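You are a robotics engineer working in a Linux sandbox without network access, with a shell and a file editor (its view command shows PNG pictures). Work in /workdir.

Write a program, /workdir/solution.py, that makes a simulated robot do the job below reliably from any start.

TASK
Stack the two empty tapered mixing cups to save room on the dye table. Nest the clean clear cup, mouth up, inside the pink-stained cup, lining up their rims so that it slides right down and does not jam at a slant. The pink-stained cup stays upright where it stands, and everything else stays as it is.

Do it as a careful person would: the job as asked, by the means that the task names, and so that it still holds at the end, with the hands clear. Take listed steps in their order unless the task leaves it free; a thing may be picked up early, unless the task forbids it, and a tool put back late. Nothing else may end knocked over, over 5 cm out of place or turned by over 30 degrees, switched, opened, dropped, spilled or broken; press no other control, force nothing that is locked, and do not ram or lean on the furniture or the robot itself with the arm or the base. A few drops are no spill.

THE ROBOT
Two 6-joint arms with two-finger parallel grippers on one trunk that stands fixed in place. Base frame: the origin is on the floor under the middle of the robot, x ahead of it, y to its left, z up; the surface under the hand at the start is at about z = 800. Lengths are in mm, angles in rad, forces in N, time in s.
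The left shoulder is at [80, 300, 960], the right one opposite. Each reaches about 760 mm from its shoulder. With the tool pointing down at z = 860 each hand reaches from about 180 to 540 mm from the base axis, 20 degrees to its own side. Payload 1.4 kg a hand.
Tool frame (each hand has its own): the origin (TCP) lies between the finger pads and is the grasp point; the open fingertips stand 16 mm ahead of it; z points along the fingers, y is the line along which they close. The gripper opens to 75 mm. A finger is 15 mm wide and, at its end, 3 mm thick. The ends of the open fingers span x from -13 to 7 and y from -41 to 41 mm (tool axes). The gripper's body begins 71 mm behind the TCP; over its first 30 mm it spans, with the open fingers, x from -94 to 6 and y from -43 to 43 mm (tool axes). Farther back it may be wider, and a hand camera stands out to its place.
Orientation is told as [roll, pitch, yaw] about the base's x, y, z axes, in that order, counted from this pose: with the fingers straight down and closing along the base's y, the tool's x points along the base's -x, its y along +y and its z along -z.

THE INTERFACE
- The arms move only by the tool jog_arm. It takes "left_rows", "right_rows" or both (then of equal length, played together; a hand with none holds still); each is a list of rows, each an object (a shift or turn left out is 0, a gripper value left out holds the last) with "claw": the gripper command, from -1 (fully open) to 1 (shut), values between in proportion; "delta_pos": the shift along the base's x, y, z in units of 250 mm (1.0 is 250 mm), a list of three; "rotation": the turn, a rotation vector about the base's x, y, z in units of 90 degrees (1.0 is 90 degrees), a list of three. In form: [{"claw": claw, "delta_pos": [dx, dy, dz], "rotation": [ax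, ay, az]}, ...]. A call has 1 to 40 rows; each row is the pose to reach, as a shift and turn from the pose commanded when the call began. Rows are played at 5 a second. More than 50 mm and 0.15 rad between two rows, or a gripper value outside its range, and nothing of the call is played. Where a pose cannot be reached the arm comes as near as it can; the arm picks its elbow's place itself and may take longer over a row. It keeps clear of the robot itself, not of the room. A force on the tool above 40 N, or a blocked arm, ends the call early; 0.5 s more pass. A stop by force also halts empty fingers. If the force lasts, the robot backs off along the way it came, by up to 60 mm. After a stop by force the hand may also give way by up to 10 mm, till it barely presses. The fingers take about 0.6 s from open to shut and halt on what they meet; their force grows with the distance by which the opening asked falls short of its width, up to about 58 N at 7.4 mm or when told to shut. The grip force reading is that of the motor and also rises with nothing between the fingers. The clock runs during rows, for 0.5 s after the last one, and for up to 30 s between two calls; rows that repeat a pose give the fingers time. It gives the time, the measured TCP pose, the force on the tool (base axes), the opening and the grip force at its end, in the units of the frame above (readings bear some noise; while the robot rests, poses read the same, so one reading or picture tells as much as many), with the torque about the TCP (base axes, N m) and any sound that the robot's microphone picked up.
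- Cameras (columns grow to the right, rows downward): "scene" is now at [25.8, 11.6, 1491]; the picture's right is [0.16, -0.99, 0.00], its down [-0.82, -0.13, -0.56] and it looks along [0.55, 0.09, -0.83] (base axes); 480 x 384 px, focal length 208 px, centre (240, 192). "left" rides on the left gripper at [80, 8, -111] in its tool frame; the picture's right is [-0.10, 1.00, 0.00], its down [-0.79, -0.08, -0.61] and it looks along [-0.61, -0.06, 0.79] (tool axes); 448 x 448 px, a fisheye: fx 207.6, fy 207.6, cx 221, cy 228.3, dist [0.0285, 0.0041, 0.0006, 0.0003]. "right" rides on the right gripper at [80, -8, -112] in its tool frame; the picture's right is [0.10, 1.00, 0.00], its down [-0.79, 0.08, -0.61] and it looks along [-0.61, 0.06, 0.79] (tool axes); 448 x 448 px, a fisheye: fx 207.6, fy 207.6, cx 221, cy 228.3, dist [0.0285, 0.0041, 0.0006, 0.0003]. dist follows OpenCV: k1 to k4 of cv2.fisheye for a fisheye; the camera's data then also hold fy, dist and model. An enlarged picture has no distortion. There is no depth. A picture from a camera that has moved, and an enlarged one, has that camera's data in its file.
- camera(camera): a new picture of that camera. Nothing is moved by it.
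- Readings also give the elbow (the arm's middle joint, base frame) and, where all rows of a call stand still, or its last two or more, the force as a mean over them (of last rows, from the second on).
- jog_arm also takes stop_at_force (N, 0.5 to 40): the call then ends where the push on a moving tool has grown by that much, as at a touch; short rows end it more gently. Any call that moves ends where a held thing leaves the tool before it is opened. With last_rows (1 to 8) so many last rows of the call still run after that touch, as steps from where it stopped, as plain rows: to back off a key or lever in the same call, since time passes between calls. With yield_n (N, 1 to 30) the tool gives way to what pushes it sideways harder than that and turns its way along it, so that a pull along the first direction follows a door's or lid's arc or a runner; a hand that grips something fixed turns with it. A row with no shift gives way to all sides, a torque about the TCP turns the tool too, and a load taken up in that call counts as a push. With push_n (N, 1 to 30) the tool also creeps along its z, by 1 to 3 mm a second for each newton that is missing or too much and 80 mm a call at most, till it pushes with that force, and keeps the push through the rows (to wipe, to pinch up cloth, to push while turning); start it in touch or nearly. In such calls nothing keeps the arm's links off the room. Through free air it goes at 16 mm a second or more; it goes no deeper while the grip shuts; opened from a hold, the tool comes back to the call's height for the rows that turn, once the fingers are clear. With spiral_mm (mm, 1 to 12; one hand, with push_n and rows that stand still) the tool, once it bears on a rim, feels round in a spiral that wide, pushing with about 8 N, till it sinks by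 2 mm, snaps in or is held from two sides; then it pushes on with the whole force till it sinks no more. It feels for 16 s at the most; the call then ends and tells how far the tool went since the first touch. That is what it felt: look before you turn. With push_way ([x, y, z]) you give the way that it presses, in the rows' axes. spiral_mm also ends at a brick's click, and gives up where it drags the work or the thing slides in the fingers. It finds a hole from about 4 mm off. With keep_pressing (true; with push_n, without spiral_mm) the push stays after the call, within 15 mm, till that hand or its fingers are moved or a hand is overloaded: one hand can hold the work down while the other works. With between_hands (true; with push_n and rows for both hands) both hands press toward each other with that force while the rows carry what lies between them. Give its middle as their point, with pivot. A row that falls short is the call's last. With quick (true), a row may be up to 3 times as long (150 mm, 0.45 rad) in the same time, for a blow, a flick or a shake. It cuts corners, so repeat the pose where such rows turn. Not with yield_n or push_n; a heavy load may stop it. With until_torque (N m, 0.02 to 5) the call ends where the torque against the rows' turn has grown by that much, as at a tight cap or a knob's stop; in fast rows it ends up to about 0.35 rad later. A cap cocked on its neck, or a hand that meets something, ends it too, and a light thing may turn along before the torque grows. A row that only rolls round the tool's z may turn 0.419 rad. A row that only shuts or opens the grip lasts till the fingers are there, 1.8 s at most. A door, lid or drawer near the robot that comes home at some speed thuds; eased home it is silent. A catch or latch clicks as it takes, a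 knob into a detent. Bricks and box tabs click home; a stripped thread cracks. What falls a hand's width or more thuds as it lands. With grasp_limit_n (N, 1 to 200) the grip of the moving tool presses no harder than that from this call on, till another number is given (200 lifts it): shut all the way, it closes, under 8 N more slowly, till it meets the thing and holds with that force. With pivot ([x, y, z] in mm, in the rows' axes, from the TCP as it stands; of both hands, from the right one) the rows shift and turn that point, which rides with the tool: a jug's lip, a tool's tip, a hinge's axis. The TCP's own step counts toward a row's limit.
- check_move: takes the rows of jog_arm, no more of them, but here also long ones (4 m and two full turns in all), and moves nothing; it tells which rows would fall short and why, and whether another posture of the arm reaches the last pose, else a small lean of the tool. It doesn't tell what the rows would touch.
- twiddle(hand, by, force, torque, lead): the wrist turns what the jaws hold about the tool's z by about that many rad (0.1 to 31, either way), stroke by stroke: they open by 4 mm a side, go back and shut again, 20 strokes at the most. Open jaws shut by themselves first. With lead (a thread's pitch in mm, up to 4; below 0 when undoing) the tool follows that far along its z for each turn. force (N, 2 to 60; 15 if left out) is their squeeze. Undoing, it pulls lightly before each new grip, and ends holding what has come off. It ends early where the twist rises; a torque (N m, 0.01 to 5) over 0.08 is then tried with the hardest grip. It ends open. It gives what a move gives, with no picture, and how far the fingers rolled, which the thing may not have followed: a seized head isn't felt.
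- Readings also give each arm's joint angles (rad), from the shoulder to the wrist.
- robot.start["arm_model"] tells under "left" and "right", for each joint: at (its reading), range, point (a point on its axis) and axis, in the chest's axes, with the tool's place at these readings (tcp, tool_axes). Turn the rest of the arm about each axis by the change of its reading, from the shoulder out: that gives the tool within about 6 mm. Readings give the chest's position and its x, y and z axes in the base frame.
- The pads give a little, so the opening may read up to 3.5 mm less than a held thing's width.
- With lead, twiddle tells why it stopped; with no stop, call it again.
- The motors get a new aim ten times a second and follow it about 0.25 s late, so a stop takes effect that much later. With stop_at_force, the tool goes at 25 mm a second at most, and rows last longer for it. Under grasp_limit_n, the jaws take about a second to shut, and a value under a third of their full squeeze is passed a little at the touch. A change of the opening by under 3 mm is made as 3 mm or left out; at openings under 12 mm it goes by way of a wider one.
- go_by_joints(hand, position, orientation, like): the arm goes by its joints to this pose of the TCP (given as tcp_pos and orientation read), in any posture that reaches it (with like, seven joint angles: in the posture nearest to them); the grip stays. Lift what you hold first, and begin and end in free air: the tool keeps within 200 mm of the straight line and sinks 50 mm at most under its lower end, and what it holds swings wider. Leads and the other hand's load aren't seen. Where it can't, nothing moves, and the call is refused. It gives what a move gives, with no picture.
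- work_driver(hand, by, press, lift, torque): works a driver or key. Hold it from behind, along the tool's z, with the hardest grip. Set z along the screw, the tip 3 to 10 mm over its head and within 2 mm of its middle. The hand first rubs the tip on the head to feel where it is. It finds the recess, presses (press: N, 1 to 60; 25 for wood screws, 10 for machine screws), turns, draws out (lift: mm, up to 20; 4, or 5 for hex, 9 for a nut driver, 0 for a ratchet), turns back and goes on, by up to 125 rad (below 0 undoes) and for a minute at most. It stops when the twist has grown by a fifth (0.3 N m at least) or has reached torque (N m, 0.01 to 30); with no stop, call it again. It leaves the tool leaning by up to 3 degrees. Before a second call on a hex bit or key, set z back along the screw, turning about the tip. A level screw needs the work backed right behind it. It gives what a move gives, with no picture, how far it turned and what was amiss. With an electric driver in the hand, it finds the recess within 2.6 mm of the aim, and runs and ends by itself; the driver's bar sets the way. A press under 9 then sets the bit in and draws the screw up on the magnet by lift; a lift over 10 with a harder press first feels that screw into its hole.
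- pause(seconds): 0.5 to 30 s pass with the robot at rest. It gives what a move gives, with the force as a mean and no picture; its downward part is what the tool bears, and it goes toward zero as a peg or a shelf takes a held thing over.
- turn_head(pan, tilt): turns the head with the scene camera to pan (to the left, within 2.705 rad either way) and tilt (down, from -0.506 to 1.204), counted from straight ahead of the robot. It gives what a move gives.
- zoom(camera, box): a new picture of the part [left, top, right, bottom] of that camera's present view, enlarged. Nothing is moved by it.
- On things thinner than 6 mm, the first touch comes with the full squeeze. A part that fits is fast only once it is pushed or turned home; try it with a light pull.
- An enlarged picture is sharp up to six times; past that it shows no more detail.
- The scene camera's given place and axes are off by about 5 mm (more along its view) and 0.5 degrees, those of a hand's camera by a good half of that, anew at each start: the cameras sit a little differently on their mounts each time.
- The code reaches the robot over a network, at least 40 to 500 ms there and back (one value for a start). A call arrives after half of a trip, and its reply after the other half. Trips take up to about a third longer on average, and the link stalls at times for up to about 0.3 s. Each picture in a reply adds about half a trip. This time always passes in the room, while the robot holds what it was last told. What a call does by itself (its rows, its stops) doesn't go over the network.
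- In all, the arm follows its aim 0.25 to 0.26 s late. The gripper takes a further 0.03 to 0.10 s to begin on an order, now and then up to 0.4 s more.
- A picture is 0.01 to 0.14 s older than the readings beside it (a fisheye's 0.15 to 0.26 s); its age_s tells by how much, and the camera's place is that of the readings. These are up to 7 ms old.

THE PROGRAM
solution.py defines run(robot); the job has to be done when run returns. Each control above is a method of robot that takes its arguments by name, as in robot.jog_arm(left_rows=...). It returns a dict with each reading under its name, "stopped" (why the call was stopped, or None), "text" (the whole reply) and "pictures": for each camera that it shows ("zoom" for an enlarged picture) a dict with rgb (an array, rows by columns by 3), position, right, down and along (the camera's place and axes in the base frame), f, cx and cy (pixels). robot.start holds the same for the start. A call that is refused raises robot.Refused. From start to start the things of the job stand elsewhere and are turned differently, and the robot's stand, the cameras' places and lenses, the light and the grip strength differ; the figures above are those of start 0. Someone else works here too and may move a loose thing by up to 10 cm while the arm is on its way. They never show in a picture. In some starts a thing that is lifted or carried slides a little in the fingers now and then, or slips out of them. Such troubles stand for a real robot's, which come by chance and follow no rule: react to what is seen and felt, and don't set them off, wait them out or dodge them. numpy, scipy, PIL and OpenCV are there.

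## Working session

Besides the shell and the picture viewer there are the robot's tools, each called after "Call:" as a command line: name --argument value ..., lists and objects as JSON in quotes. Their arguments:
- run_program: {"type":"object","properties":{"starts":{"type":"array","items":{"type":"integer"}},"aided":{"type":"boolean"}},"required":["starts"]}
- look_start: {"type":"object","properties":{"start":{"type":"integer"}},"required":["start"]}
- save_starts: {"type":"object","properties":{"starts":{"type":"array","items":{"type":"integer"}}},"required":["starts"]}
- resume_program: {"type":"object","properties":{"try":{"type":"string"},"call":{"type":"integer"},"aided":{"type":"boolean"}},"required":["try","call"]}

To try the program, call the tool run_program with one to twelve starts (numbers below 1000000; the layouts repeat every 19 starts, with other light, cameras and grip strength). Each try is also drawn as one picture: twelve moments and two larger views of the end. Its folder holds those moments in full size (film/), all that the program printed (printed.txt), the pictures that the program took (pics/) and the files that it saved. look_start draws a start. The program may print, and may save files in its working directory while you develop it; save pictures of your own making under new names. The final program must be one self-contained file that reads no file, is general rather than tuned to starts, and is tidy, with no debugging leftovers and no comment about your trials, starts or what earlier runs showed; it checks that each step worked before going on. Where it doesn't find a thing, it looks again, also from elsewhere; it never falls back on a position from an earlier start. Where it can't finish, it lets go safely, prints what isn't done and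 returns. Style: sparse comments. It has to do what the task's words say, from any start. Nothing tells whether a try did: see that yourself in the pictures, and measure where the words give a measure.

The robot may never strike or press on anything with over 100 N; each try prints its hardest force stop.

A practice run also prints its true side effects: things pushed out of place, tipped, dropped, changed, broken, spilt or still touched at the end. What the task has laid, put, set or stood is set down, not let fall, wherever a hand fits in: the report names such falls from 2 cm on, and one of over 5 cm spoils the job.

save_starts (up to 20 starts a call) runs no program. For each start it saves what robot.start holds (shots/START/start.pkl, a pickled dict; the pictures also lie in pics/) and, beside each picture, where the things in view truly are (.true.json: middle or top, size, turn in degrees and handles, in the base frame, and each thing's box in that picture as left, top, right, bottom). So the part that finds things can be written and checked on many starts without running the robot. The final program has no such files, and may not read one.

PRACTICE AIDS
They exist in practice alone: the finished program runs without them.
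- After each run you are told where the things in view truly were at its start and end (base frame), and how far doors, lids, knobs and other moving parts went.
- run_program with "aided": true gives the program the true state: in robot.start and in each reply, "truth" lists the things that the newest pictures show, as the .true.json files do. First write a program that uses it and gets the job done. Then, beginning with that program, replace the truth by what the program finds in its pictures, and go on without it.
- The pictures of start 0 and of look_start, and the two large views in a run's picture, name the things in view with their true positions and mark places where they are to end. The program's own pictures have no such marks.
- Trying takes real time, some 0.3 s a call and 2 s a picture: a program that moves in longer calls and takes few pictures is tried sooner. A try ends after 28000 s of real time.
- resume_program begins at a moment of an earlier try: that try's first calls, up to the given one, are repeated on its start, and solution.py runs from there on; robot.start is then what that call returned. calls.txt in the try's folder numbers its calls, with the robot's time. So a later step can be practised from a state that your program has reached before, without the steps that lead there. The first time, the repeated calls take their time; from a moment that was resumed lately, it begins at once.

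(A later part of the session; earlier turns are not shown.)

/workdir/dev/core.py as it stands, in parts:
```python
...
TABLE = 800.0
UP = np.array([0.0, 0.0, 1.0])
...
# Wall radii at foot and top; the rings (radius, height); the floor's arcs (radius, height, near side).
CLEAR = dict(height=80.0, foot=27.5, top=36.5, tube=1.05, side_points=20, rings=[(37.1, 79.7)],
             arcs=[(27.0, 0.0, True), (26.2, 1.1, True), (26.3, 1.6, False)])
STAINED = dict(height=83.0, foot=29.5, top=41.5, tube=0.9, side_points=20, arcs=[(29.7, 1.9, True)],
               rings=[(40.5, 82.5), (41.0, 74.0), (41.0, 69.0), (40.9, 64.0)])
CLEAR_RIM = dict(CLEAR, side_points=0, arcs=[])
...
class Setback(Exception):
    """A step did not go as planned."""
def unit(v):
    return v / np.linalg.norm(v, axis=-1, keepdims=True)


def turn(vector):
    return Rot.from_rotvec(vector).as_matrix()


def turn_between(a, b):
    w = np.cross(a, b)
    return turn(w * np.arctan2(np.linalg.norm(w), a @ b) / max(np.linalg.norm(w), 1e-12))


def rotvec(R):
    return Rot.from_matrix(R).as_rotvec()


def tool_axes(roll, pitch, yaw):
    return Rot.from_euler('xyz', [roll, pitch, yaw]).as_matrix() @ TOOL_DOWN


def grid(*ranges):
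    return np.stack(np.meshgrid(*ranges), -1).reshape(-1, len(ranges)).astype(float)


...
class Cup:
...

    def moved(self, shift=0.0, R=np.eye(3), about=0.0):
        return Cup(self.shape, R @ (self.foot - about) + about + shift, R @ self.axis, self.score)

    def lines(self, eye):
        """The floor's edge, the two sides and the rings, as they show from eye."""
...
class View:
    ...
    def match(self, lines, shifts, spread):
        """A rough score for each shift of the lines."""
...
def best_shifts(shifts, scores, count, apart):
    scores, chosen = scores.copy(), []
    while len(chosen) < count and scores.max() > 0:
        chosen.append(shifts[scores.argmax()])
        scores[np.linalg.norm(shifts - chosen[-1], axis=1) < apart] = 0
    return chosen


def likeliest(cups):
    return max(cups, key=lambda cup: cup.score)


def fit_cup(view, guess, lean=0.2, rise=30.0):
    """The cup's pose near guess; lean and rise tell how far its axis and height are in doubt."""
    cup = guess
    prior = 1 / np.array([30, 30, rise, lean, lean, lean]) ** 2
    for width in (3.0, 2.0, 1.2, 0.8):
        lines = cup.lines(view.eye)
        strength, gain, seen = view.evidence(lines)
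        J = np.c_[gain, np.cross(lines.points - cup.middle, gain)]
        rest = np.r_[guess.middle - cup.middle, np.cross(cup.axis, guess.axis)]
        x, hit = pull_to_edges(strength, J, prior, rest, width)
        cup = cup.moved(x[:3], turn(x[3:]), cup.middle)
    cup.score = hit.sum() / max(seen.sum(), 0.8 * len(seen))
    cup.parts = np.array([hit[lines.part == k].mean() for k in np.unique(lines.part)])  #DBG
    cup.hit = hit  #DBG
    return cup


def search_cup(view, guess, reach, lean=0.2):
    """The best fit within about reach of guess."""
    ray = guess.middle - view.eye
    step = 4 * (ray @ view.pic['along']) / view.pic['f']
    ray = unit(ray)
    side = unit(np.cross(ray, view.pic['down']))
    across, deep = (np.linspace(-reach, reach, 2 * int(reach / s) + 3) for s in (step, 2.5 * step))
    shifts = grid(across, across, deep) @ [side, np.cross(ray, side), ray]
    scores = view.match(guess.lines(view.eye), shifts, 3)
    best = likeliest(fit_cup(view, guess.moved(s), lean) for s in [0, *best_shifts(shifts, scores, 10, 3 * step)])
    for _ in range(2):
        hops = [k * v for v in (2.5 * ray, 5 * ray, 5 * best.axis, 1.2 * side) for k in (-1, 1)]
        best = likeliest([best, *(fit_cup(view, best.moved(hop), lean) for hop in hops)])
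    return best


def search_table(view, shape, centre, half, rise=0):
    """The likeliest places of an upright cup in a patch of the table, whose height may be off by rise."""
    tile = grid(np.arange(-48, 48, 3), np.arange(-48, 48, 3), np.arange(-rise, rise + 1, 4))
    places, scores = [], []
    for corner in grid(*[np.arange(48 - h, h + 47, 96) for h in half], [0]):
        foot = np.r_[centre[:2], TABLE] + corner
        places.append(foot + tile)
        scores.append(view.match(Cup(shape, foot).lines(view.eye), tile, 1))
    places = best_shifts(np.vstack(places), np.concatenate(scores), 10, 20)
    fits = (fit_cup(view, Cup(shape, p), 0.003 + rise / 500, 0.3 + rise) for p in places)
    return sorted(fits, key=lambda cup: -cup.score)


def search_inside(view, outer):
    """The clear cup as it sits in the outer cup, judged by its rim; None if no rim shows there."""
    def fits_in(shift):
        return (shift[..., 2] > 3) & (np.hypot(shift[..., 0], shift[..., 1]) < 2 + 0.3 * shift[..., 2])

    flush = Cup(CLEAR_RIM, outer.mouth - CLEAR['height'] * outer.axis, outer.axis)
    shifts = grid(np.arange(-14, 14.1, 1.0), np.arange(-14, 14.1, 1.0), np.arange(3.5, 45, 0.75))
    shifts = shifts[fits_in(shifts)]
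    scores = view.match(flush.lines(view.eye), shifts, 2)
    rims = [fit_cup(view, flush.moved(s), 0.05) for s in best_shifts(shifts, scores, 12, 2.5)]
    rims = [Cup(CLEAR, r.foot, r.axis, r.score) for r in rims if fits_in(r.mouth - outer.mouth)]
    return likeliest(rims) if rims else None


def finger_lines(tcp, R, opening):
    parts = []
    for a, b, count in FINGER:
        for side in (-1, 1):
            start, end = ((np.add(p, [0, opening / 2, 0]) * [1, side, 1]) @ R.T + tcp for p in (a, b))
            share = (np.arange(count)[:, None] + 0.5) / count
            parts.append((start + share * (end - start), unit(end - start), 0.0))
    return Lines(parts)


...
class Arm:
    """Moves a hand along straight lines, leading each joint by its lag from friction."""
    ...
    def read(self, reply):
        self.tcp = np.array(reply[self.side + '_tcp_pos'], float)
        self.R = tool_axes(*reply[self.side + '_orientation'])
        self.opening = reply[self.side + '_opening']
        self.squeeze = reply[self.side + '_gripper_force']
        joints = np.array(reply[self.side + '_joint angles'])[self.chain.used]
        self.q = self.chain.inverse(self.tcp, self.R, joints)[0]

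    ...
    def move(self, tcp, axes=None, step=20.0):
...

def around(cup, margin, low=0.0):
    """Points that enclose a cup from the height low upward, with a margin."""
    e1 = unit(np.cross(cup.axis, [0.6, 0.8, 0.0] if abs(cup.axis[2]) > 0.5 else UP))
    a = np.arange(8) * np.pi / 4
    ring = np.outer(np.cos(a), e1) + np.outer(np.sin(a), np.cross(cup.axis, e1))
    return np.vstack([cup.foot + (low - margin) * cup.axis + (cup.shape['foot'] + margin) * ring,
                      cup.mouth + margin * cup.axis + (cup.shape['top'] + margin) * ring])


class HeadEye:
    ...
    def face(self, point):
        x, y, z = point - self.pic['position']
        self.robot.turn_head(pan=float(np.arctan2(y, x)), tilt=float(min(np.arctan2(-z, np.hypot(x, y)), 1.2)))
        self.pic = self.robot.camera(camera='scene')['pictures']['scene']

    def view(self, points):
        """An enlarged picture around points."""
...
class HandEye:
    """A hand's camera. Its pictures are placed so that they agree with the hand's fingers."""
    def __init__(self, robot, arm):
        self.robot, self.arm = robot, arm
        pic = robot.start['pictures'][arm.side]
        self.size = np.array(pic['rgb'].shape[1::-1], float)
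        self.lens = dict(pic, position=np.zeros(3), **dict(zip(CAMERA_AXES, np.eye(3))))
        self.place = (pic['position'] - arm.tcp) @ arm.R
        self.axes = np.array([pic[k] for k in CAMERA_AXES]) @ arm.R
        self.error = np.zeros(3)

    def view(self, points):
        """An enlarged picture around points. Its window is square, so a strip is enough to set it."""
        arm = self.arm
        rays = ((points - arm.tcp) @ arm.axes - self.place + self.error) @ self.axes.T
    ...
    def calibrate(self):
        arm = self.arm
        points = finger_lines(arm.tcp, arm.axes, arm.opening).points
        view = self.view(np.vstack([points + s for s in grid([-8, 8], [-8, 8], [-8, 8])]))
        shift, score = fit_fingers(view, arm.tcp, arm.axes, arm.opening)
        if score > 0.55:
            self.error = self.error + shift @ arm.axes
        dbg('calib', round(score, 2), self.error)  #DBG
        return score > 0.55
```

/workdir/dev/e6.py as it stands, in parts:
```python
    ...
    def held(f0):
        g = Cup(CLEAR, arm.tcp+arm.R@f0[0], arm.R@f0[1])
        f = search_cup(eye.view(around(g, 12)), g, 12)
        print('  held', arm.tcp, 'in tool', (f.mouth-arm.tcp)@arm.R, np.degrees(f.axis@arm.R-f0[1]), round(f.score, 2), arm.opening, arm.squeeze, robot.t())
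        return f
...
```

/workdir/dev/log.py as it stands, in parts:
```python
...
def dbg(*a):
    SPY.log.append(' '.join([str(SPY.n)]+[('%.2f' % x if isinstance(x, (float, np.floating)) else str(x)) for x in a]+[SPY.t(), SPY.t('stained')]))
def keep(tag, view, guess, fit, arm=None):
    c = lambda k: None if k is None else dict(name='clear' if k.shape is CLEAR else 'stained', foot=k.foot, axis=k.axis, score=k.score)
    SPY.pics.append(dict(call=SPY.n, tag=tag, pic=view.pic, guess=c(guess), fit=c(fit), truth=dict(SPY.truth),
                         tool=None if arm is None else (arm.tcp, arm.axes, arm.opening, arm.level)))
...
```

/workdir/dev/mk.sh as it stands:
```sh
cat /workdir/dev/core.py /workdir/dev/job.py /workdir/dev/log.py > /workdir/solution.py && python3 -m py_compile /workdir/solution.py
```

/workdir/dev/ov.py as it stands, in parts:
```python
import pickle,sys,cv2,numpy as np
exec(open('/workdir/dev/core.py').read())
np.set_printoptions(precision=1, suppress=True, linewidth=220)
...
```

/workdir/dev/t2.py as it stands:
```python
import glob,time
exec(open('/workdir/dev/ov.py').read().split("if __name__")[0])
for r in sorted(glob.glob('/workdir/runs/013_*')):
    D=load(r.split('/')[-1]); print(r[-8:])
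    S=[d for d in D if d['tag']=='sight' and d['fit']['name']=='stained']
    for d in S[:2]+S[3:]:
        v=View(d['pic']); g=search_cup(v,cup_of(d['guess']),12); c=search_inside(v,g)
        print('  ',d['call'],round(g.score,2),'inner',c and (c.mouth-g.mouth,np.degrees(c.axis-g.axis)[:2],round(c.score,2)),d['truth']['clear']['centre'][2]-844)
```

```bash
cd /workdir && python3 - <<'E'
s=open('dev/core.py').read()
old=s[s.index("def search_cup"):s.index("def search_table")]
new='''def best_fit(view, seeds, allowed=lambda cup: True):
    """The best allowed fit from the seeds and from hops around the best so far, or None."""
    fits = [cup for cup in (fit_cup(view, seed) for seed in seeds) if allowed(cup)]
    random = np.random.default_rng(0)
    for lift in (-5, 5, 0, 0, 0, 0) * 6 if fits else ():
        best = likeliest(fits)
        shift = lift * best.axis + random.normal(0, 0.8, 3) + random.normal(0, 3) * unit(best.middle - view.eye)
        cup = fit_cup(view, best.moved(shift, turn(random.normal(0, 0.02, 3)), best.mouth), widths=(2, 1.2, 0.8))
        fits += [cup] if allowed(cup) else []
    return likeliest(fits) if fits else None


def search_cup(view, guess, reach):
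    """The best fit within about reach of guess."""
    ray = guess.middle - view.eye
    step = 4 * (ray @ view.pic['along']) / view.pic['f']
    ray = unit(ray)
    side = unit(np.cross(ray, view.pic['down']))
    across, deep = (np.linspace(-reach, reach, 2 * int(reach / s) + 3) for s in (step, 2 * step))
    shifts = grid(across, across, deep) @ [side, np.cross(ray, side), ray]
    seeds = [guess]
    for lean in (-0.04, 0, 0.04):
        cup = guess.moved(0, turn(lean * side), guess.middle)
        scores = view.match(cup.lines(view.eye), shifts, 3)
        seeds += [cup.moved(s) for s in best_shifts(shifts, scores, 6, 2 * step)]
    return best_fit(view, seeds)


'''
s=s.replace(old,new)
s=s.replace("def fit_cup(view, guess, lean=0.2, rise=30.0):","def fit_cup(view, guess, lean=0.1, rise=30.0, widths=(3, 2, 1.2, 0.8)):").replace("    for width in (3.0, 2.0, 1.2, 0.8):","    for width in widths:")
old=s[s.index("    rims = [fit_cup(view, flush"):s.index("def finger_lines")]
new='''    seeds = [flush.moved(s) for s in best_shifts(shifts, scores, 20, 2)]
    rim = best_fit(view, seeds, lambda rim: fits_in(rim.mouth - outer.mouth))
    return rim and Cup(CLEAR, rim.foot, rim.axis, rim.score)


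'''
s=s.replace(old,new)
open('dev/core.py','w').write(s)
E
export OMP_NUM_THREADS=1 OPENBLAS_NUM_THREADS=1; python3 dev/t2.py | sed 's/np.float64//g;s/array//g';  python3 dev/t1.py '013_*' > /tmp/t1.txt; awk '$9>1.2' /tmp/t1.txt | cut -c1-150; awk '{print $13}' /tmp/t1.txt | sort | tail -3; python3 dev/ov.py 3 500 013_start1:36r,38r,40r
```

```text
3_start0
   24 0.64 inner (([-1.6,  2.2,  3.7]), ([3.1, 0.2]), (0.37)) 98.0
   27 0.61 inner (([1.2, 2.4, 3.9]), ([5.1, 1.7]), (0.47)) 85.0
   31 0.65 inner (([ -6. , -14. ,  44.8]), ([0., 0.]), (0.0)) 35.0
   33 0.68 inner (([ 1. , -1. ,  4.5]), ([-4. ,  1.4]), (0.49)) 18.0
   36 0.67 inner (([ 1.3, -0.5,  4.6]), ([ 0.2, -0.3]), (0.74)) 4.0
   38 0.65 inner (([ 2.8, -1.2,  5. ]), ([ 0.1, -0.2]), (0.71)) 5.0
   40 0.73 inner (([ 1. , -0.3,  5.1]), ([0.3, 0. ]), (0.78)) 5.0
3_start1
   24 0.69 inner (([-4.8,  5.1, 22.6]), ([ 2.4, -3.1]), (0.39)) 98.0
   27 0.7 inner (([-6.1,  3.7, 19.5]), ([ 8.4, -8.2]), (0.22)) 89.0
   31 0.72 inner (([-2.8, -0.7,  3.8]), ([-0.7, -6.4]), (0.4)) 37.0
   33 0.68 inner (([-1.5,  0.1,  4. ]), ([-3.2,  2. ]), (0.52)) 20.0
   36 0.66 inner (([-3. , -1.2,  5.9]), ([-2.7, -0.4]), (0.64)) 5.0
   38 0.69 inner (([-1.4, -1.1,  3.9]), ([ 2.5, -4. ]), (0.65)) 5.0
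   40 0.75 inner (([ 0.6, -0.2,  5.9]), ([-0.6,  0.5]), (0.74)) 5.0
_start12
   24 0.72 inner (([ -7.2, -10.7,  36.2]), ([-3.6, -7. ]), (0.3)) 94.0
   27 0.68 inner (([1.7, 0.5, 3.2]), ([4.5, 1.1]), (0.49)) 86.0
   31 0.66 inner (([ -6. , -14. ,  44.8]), ([0., 0.]), (0.0)) 37.0
   33 0.72 inner (([ 1.7, -2.5,  5.8]), ([-6.6,  1.6]), (0.47)) 19.0
   36 0.7 inner (([ 0.9, -0.6,  6.2]), ([-0.3, -0.3]), (0.68)) 6.0
   38 0.68 inner (([-0.6,  0.2,  5.2]), ([-2. , -0.2]), (0.54)) 6.0
   40 0.7 inner (([ 1.9, -0.9,  5.9]), ([-0.4, -0. ]), (0.83)) 6.0
3_start6
   26 0.69 inner (([ 1.7, -5.3, 14.1]), ([ 0.6, -1.1]), (0.36)) 96.0
   29 0.71 inner (([-2.1,  0.4,  3.2]), ([ 1.9, -1.6]), (0.43)) 91.0
   33 0.67 inner (([ -6. , -14. ,  44.8]), ([0., 0.]), (0.0)) 33.0
   35 0.67 inner (([ 3.2, -2.1,  6.2]), ([-7.2,  4.5]), (0.57)) 20.0
   38 0.67 inner (([-0.4,  0.1,  5.7]), ([-0.9,  0.1]), (0.69)) 5.0
   40 0.62 inner (([-0.5, -0.4,  5.7]), ([-1., -0.]), (0.75)) 5.0
   42 0.7 inner (([ 0.9, -0.2,  5.5]), ([-0.9,  0.6]), (0.7)) 5.0
start0   36 sight stained 0.67 min 0.50 dev  9.5 other 0.58 off 0.30 mouth [648.  104.3 885.8] lean [ 0.  -0.1] t 0.9
start1   24 sight stained 0.69 min 0.50 dev  3.9 other 0.45 off 0.22 mouth [617.   26.1 893.1] lean [-0.1 -1.5] t 2.0
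start6   11 sight clear   0.58 min 0.58 dev  1.5 other 0.32 off 0.25 mouth [520.8  15.9 874.3] lean [0.5 0. ] t 0.7
start6   13 sight clear   0.54 min 0.53 dev  1.4 other 0.31 off 0.23 mouth [521.7  17.6 874. ] lean [ 1.  -0.6] t 0.7
start6   40 sight stained 0.63 min 0.53 dev  4.0 other 0.56 off 0.34 mouth [621.9 128.7 877.3] lean [ 1.7 -0.7] t 0.8
0.37
0.38
0.40
```

View /tmp/a.png

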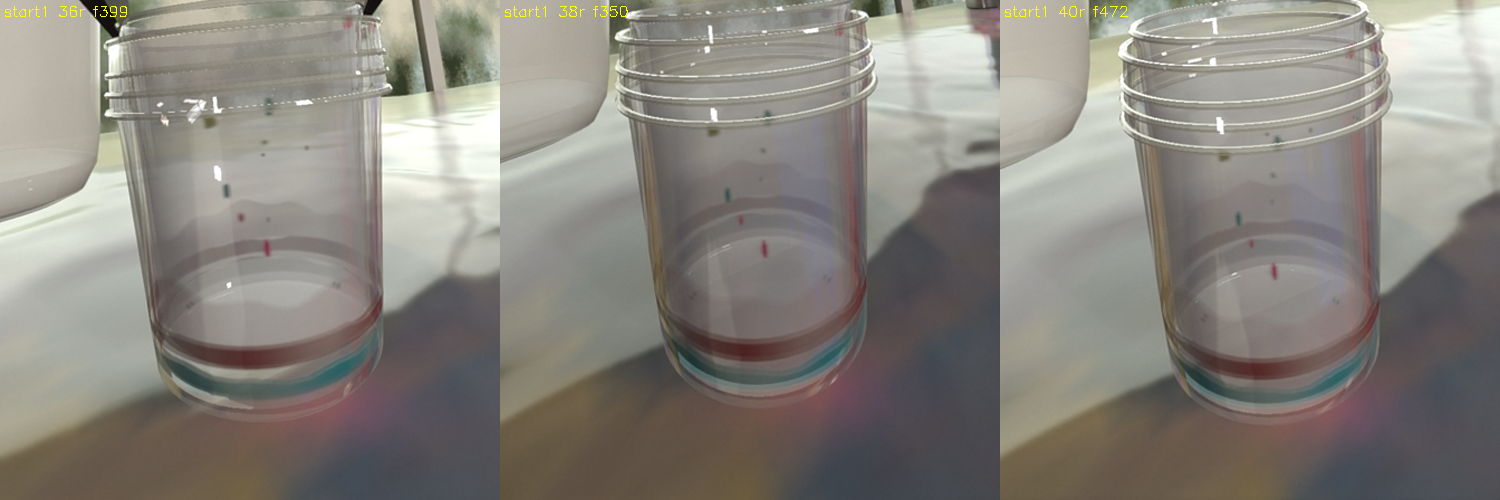

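```bash
cd /workdir && python3 - <<'E'
s=open('dev/core.py').read()
old=s[s.index("def search_table"):s.index("def search_inside")]
new='''def search_table(view, shape, centre, half, rise):
    """The likeliest upright cups within half of centre, on a table that may lie off by rise."""
    count = int(np.ceil(half / 50))
    size = half / count
    steps, tiles = np.arange(-size, size, 3), size * np.arange(1 - count, count, 2)
    tile = grid(steps, steps, np.arange(-rise, rise + 1, 4))
    feet = np.r_[centre[:2], TABLE] + grid(tiles, tiles, [0])
    scores = np.concatenate([view.match(Cup(shape, foot).lines(view.eye), tile, 1) for foot in feet])
    places = best_shifts(np.vstack([foot + tile for foot in feet]), scores, 10, min(20, half / 3))
    fits = (fit_cup(view, Cup(shape, place), 0.003 + rise / 500, 0.3 + rise) for place in places)
    return sorted(fits, key=lambda cup: -cup.score)


'''
s=s.replace(old,new)
s=s.replace('''    def moved(self, shift=0.0''','''    def apart(self, other):
        return np.linalg.norm((self.foot - other.foot)[:2])

    def moved(self, shift=0.0''')
s=s.replace('''        self.error = np.zeros(3)

    def view(self, points):
        """An enlarged picture around points. Its''','''        self.error = np.zeros(3)
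        self.calibrated = False

    def view(self, points):
        """An enlarged picture around points. Its''')
old=s[s.index("        if score > 0.55:\n            self.error"):]
new='''        dbg('calib', round(score, 2), shift @ arm.axes)  #DBG
        if score < 0.55:
            raise Setback('the hand camera does not show the fingers')
        self.error, self.calibrated = self.error + shift @ arm.axes, True
'''
s=s.replace(old,new)
s=s.replace("def around(cup, margin, low=0.0):\n    \"\"\"Points that enclose a cup from the height low upward, with a margin.\"\"\"","def around(cup, margin):\n    \"\"\"Points that enclose a cup with a margin.\"\"\"").replace("cup.foot + (low - margin) * cup.axis","cup.foot - margin * cup.axis")
open('dev/core.py','w').write(s)
E
cat > dev/job.py <<'E'


# ---------------------------------------------------------------- the job

WORK_AREA = np.array([600.0, 0.0, TABLE])
GRIP_POINT = np.array([-5.0, 0.0, 4.0])  # where the clear cup's mouth is to lie in the tool
GRIP_FORCE = 10.0
NESTED = 5.0  # how far the nested cup's rim stands above the other's
CARRY = 108.0  # how far the cup is lifted to clear the other's rim
SAFE_HEIGHT = TABLE + 175.0


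def tip_depth(axes, point):
    """How far the fingertips reach below a point given in the tool's frame."""
    return max((axes @ (point - [7.0, y, 16.0]))[2] for y in (-37.0, 37.0))


def forward(axes):
    return unit(axes[:, 2] * [1, 1, 0])


def is_nested(cup, goal):
    return (cup.mouth - goal.mouth) @ goal.axis < NESTED + 3.5 and np.linalg.norm(cup.axis - goal.axis) < 0.07


class Job:
    def __init__(self, robot):
        self.arm = Arm(robot, 'left')
        self.hand, self.head = HandEye(robot, self.arm), HeadEye(robot)
        self.shoulder = self.arm.chain.point[0]
        self.held = None  # the clear cup in the tool's frame
        self.pitch = np.radians(64)
        self.spot = None  # where the clear cup stood on the table

    # -- looking

    def look_over(self, eye, centre, half, rise=0):
        """The cups in a patch of the table, each told by a picture of its own."""
        view = eye.view(centre + grid([-half, half], [-half, half], [0, 85]))
        keep('wide', view, None, None)  #DBG
        cups, tried = [], []
        for shape in (STAINED, CLEAR):
            for guess in search_table(view, shape, centre, half + 40, rise)[:3]:
                if guess.score < 0.42 or any(guess.apart(other) < 30 for other in tried):
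                    continue
                tried.append(guess)
                close = eye.view(around(guess, 15))
                stained, clear = (search_table(close, s, guess.foot, 15, rise)[0] for s in (STAINED, CLEAR))
                keep('head', close, guess, None)  #DBG
                dbg('cand', guess.foot, guess.score, 'stained', stained.score, 'clear', clear.score)  #DBG
                if stained.score > 0.55:
                    cups.append(stained)
                elif clear.score > 0.6:
                    cups.append(clear)
                if cups and cups[-1].shape is shape:
                    break
        return cups

    def survey(self):
        """The stained cup, and the clear one if it stands apart from it."""
        def best(shape):
            return max((cup for cup in cups if cup.shape is shape), key=lambda cup: cup.score, default=None)

        def complete():
            return best(STAINED) and (self.held or best(CLEAR))

        self.head.face(WORK_AREA)
        cups = self.look_over(self.head, WORK_AREA, 200)
        patches = WORK_AREA + grid([-120, 120], [-130, 130], [0])
        if not complete():
            self.stand_aside()
        for patch in patches:
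            if not complete():
                self.head.face(patch)
                cups += self.look_over(self.head, patch, 120)
        for patch in patches:
            if not complete():
                cups += self.look_over(self.hand, patch, 120, 32)
        if not best(STAINED):
            raise Setback('the pink-stained cup is not in sight')
        return best(CLEAR), best(STAINED)

    def sight(self, guess, reach, trust=0.0):
        """A cup at rest as the hand sees it. Its seeming lean tells how the hand truly stands."""
        arm = self.arm
        view = self.hand.view(around(guess, reach))
        cup = search_cup(view, guess, reach)
        keep('sight', view, guess, cup, arm)  #DBG
        dbg('sight', 'clear' if cup.shape is CLEAR else 'stained', 'mouth', cup.mouth, 'off', cup.mouth - guess.mouth, 'lean', np.degrees(cup.axis[:2]), 'tool', (cup.mouth - arm.tcp) @ arm.axes, cup.score)  #DBG
        if cup.score < cup.shape['least_score'] or np.linalg.norm(cup.axis - guess.axis) > 0.2:
            raise Setback('a cup is not where it was seen')
        change = turn(trust * rotvec(turn_between(cup.axis, guess.axis)))
        arm.level = change @ arm.level
        mouth = cup.moved(0, change, arm.tcp).mouth
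        return Cup(cup.shape, mouth - cup.shape['height'] * guess.axis, guess.axis, cup.score)

    def in_hand(self):
        return self.held.moved(self.arm.tcp, self.arm.axes)

    def check_hold(self):
        """Measure how the cup lies in the fingers now."""
        arm, guess = self.arm, self.in_hand()
        for reach in (8, 20):
            if not 60 < arm.opening < 74.5:
                break
            view = self.hand.view(around(guess, reach))
            cup = search_cup(view, guess, reach)
            keep('held', view, guess, cup, arm)  #DBG
            dbg('held', arm.tcp, 'tool', (cup.mouth - arm.tcp) @ arm.axes, 'lean', np.degrees(cup.axis[:2]), np.degrees(cup.axis @ arm.axes)[1:], cup.score, arm.opening, arm.squeeze)  #DBG
            if cup.score > CLEAR['least_score']:
                self.held = cup.moved(-arm.tcp).moved(0, arm.axes.T)
                return
        self.held = None
        raise Setback('the clear cup is not in the fingers')

    # -- moving

    def facing(self, point, pitch, swing=0.0):
        x, y, _ = point - self.shoulder
        return tool_axes(0, -pitch, np.arctan2(y, x) + swing)

    def carrying(self, point, swing=0.0):
        """Tool axes that face point and keep what is held upright."""
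        axes = self.facing(point, self.pitch, swing)
        return turn_between(axes @ self.held.axis, UP) @ axes if self.held else axes

    def bring(self, point, axes, step):
        """Bring the held cup's axis over point, with its mouth at that height."""
        aim = axes @ (self.held.foot + 20 * self.held.axis)
        self.arm.move(point - np.r_[aim[:2], (axes @ self.held.mouth)[2]], axes, step)

    def rise(self):
        arm = self.arm
        top = self.spot.mouth[2] + CARRY if self.held else SAFE_HEIGHT
        if arm.tcp[2] < top - 8:
            arm.move(np.r_[arm.tcp[:2], top], step=12)

    def stand_aside(self):
        """Take the hand out of the head's view, to where its own camera overlooks the table."""
        self.rise()
        place = np.r_[self.shoulder[:2] + [450, 0], max(self.arm.tcp[2], SAFE_HEIGHT)]
        self.arm.move(place, self.carrying(place, -0.6), 15 if self.held else 25)

    def choose_grip(self, cup, goal):
        """A lean of the tool that reaches both cups, and a way in that passes the stained cup."""
        def reaches(pitch, other, spare, swing=0.0):
            axes = self.facing(other.foot, pitch, swing)
            return all(self.arm.reaches(other.mouth + out * forward(axes) + up * UP, axes)
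                       for out, up in ((-45, 0), (spare, CARRY)))

        def room(swing):
            back = -forward(self.facing(cup.foot, self.pitch, swing))[:2]
            offset = (goal.foot - cup.foot)[:2]
            return min(100.0, np.linalg.norm(offset - np.clip(offset @ back, 0, 200) * back))

        pitches = [pitch for spare in (20, 0) for pitch in np.radians([64, 68, 72, 76, 58, 52])
                   if reaches(pitch, cup, spare) and reaches(pitch, goal, spare)]
        if not pitches:
            raise Setback('a cup is out of reach')
        self.pitch = pitches[0]
        swings = [s for s in (0, -0.2, 0.2, -0.4, 0.4, -0.6, 0.6) if s == 0 or reaches(self.pitch, cup, 0, s)]
        return turn_between(UP, cup.axis) @ self.facing(cup.foot, self.pitch, max(swings, key=room))

    # -- the steps

    def pick(self, cup, goal):
        """Take the clear cup across its rim, sliding the open fingers on from behind."""
        arm, inside = self.arm, cup.apart(goal) < 45
        axes = self.choose_grip(cup, goal)
        dbg('pitch', np.degrees(self.pitch), forward(axes))  #DBG
        spare = cup.mouth[2] - goal.mouth[2] - tip_depth(axes, GRIP_POINT) - 2 if inside else 0
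        grip = GRIP_POINT - min(spare, 0) * UP @ axes * -1

        def approach(back, up, step):
            arm.move(cup.mouth - axes @ grip - back * forward(axes) + up * UP, axes, step)

        def miss():
            return np.abs((cup.mouth - arm.tcp) @ arm.axes - grip)

        self.rise()
        approach(45, 60, 25)
        if not self.hand.calibrated:
            self.hand.calibrate()
        cup = self.sight(cup, 24, 0.8)
        approach(40, 0, 12)
        cup = self.sight(cup, 9, 0.7)
        for _ in range(3):
            approach(22, 0, 6)
            cup = self.sight(cup, 6, 0.3)
            if miss()[1] < 2.5:
                break
        for _ in range(4):
            approach(0, 0, 6)
            cup = self.sight(cup, 6)
            if (miss() < [3.0, 4.0, 4.0]).all():
                break
        if miss().max() > 6:
            raise Setback('the fingers did not come to the rim')
        if not inside:
            self.spot = cup
        self.held = cup.moved(-arm.tcp).moved(0, arm.axes.T)
        arm.grip(1, 8, grasp_limit_n=GRIP_FORCE)
        self.check_hold()
        arm.move(arm.tcp + 25 * cup.axis, step=8)
        self.check_hold()
        self.rise()
        self.check_hold()

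    def place(self, goal):
        """Lower the held cup into the stained one till the fingers are at its rim, and let go."""
        arm = self.arm

        def lower(height, step):
            self.bring(goal.mouth + height * UP, self.carrying(goal.foot), step)
            self.check_hold()

        def offset():
            cup = self.in_hand()
            return np.linalg.norm((cup.foot + 20 * cup.axis - goal.mouth)[:2])

        def tip_gap():
            return arm.tcp[2] - tip_depth(arm.axes, np.zeros(3)) - goal.mouth[2]

        axes = self.carrying(goal.foot)
        over = np.r_[goal.foot[:2], self.spot.mouth[2] + CARRY]
        if not arm.reaches(over - axes @ self.held.mouth, axes):
            self.set_down(goal)
            raise Setback('the stained cup is out of reach with this grip')
        self.bring(over, axes, 15)
        self.check_hold()
        goal = self.sight(goal, 20, 0.7)
        for height, within in ((92, 4.0), (48, 2.0)):
            for _ in range(3):
                lower(height, 8)
                goal = self.sight(goal, 7, 0.5)
                dbg('gap', height, self.in_hand().mouth - goal.mouth, self.in_hand().foot - goal.foot)  #DBG
                if offset() < within:
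                    break
            if offset() > within + 3:
                raise Setback('the cups are not lined up')
        for _ in range(4):
            lower(tip_depth(self.carrying(goal.foot), self.held.mouth) + 2.5, 6)
            goal = self.sight(goal, 6)
            dbg('gap', tip_gap(), self.in_hand().mouth - goal.mouth, self.in_hand().foot - goal.foot)  #DBG
            if -1.5 < tip_gap() < 5.5:
                break
        if tip_gap() > 9 or offset() > 6:
            raise Setback('the clear cup does not go down')
        self.let_go()
        return goal

    def let_go(self):
        self.held = None
        self.arm.grip(-1, 5)
        self.arm.move(self.arm.tcp + 30 * UP, step=8)

    def set_down(self, goal=None):
        """Stand the held cup back where it was taken from."""
        spot = self.spot
        if goal and spot.apart(goal) < 110:
            spot = spot.moved(unit((spot.foot - goal.foot) * [1, 1, 0]) * (110 - spot.apart(goal)))
        self.rise()
        axes = self.carrying(spot.foot)
        self.bring(spot.mouth + CARRY * UP, axes, 15)
        self.bring(spot.mouth + 15 * UP, axes, 10)
        self.check_hold()
        self.bring(spot.mouth - 2 * UP, axes, 4)
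        self.let_go()

    def inspect(self, goal):
        """Both cups, seen from a little above the stained one's rim."""
        arm = self.arm
        axes = self.facing(goal.foot, self.pitch)
        for back, up in ((40, 62), (20, 80), (60, 75)):
            place = goal.mouth - back * forward(axes) + up * UP
            if np.linalg.norm(place - arm.tcp) > 80:
                self.rise()
                arm.move(np.r_[place[:2], arm.tcp[2]], axes, 25)
            arm.move(place, axes, 12)
            if not self.hand.calibrated:
                self.hand.calibrate()
            goal = self.sight(goal, 20, 0.5)
            view = self.hand.view(goal.mouth + grid([-42, 42], [-42, 42], [-15, 45]))
            cup = search_inside(view, goal)
            keep('inside', view, goal, cup, arm)  #DBG
            dbg('inside', cup and (cup.mouth - goal.mouth, np.degrees(cup.axis[:2]), round(float(cup.score), 2)))  #DBG
            if cup and cup.score > 0.6:
                return cup, goal
        raise Setback('the clear cup shows neither on the table nor in the stained cup')

    def attempt(self):
        cup, goal = self.survey()
        if cup and not self.held:
            self.pick(cup, goal)
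        if self.held:
            goal = self.place(goal)
        for _ in range(2):
            cup, goal = self.inspect(goal)
            if is_nested(cup, goal):
                return
            self.pick(cup, goal)
            goal = self.place(goal)
        raise Setback('the clear cup does not slide right down')

    def recover(self):
        if self.held:
            self.check_hold()
        else:
            self.arm.grip(-1, 4)
        self.stand_aside()


def run(robot):
    job = Job(robot)
    troubles = (Setback, robot.Refused)

    def succeeds(step):
        try:
            step()
        except troubles as trouble:
            dbg('SETBACK', step.__name__, trouble)  #DBG
            reasons.append(trouble)
            return False
        return True

    reasons = []
    for _ in range(6):
        if succeeds(job.attempt):
            succeeds(job.stand_aside)
            print('The clear cup is nested in the pink-stained cup.')
            return
        why = reasons[-1]
        succeeds(job.recover) or succeeds(job.recover)
    if job.held:
        succeeds(job.set_down)
        succeeds(job.recover)
    print('Not done: the clear cup is not nested in the pink-stained cup, since', why)
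E
python3 - <<'E'
s=open('/workdir/dev/core.py').read()
s=s.replace("tube=1.05, side_points=20, rings=[(37.1, 79.7)],\n             arcs","tube=1.05, side_points=20, least_score=0.42,\n             rings=[(37.1, 79.7)], arcs")
s=s.replace("tube=0.9, side_points=20, arcs=[(29.7, 1.9, True)],\n               rings=[(40.5, 82.5), (41.0, 74.0), (41.0, 69.0), (40.9, 64.0)])","tube=0.9, side_points=20, least_score=0.48,\n               rings=[(40.5, 82.5), (41.0, 74.0), (41.0, 69.0), (40.9, 64.0)], arcs=[(29.7, 1.9, True)])")
open('/workdir/dev/core.py','w').write(s)
s=open('/workdir/dev/job.py').read()
s=s.replace("grip = GRIP_POINT - min(spare, 0) * UP @ axes * -1","grip = GRIP_POINT + min(spare, 0) * UP @ axes")
open('/workdir/dev/job.py','w').write(s)
E
sh dev/mk.sh; sed -n 10,22p dev/core.py
```

```text
# Wall radii at foot and top; the rings (radius, height); the floor's arcs (radius, height, near side).
CLEAR = dict(height=80.0, foot=27.5, top=36.5, tube=1.05, side_points=20, least_score=0.42,
             rings=[(37.1, 79.7)], arcs=[(27.0, 0.0, True), (26.2, 1.1, True), (26.3, 1.6, False)])
STAINED = dict(height=83.0, foot=29.5, top=41.5, tube=0.9, side_points=20, least_score=0.48,
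               rings=[(40.5, 82.5), (41.0, 74.0), (41.0, 69.0), (40.9, 64.0)], arcs=[(29.7, 1.9, True)])
CLEAR_RIM = dict(CLEAR, side_points=0, arcs=[])

# A finger's outline from the hand camera: tool x, y outside the pad, tool z; and point counts.
FINGER = [((6, 4.0, 16), (6, 8.5, -8.4), 7), ((6, 8.5, -8.4), (6, 23.8, -45), 7),
          ((6, 0.0, 16), (-5.8, 0.0, 16), 3), ((-5.8, 0.0, 16), (-45, 2.4, -27), 10)]

ACROSS = np.arange(-10, 10.1, 0.5)
```

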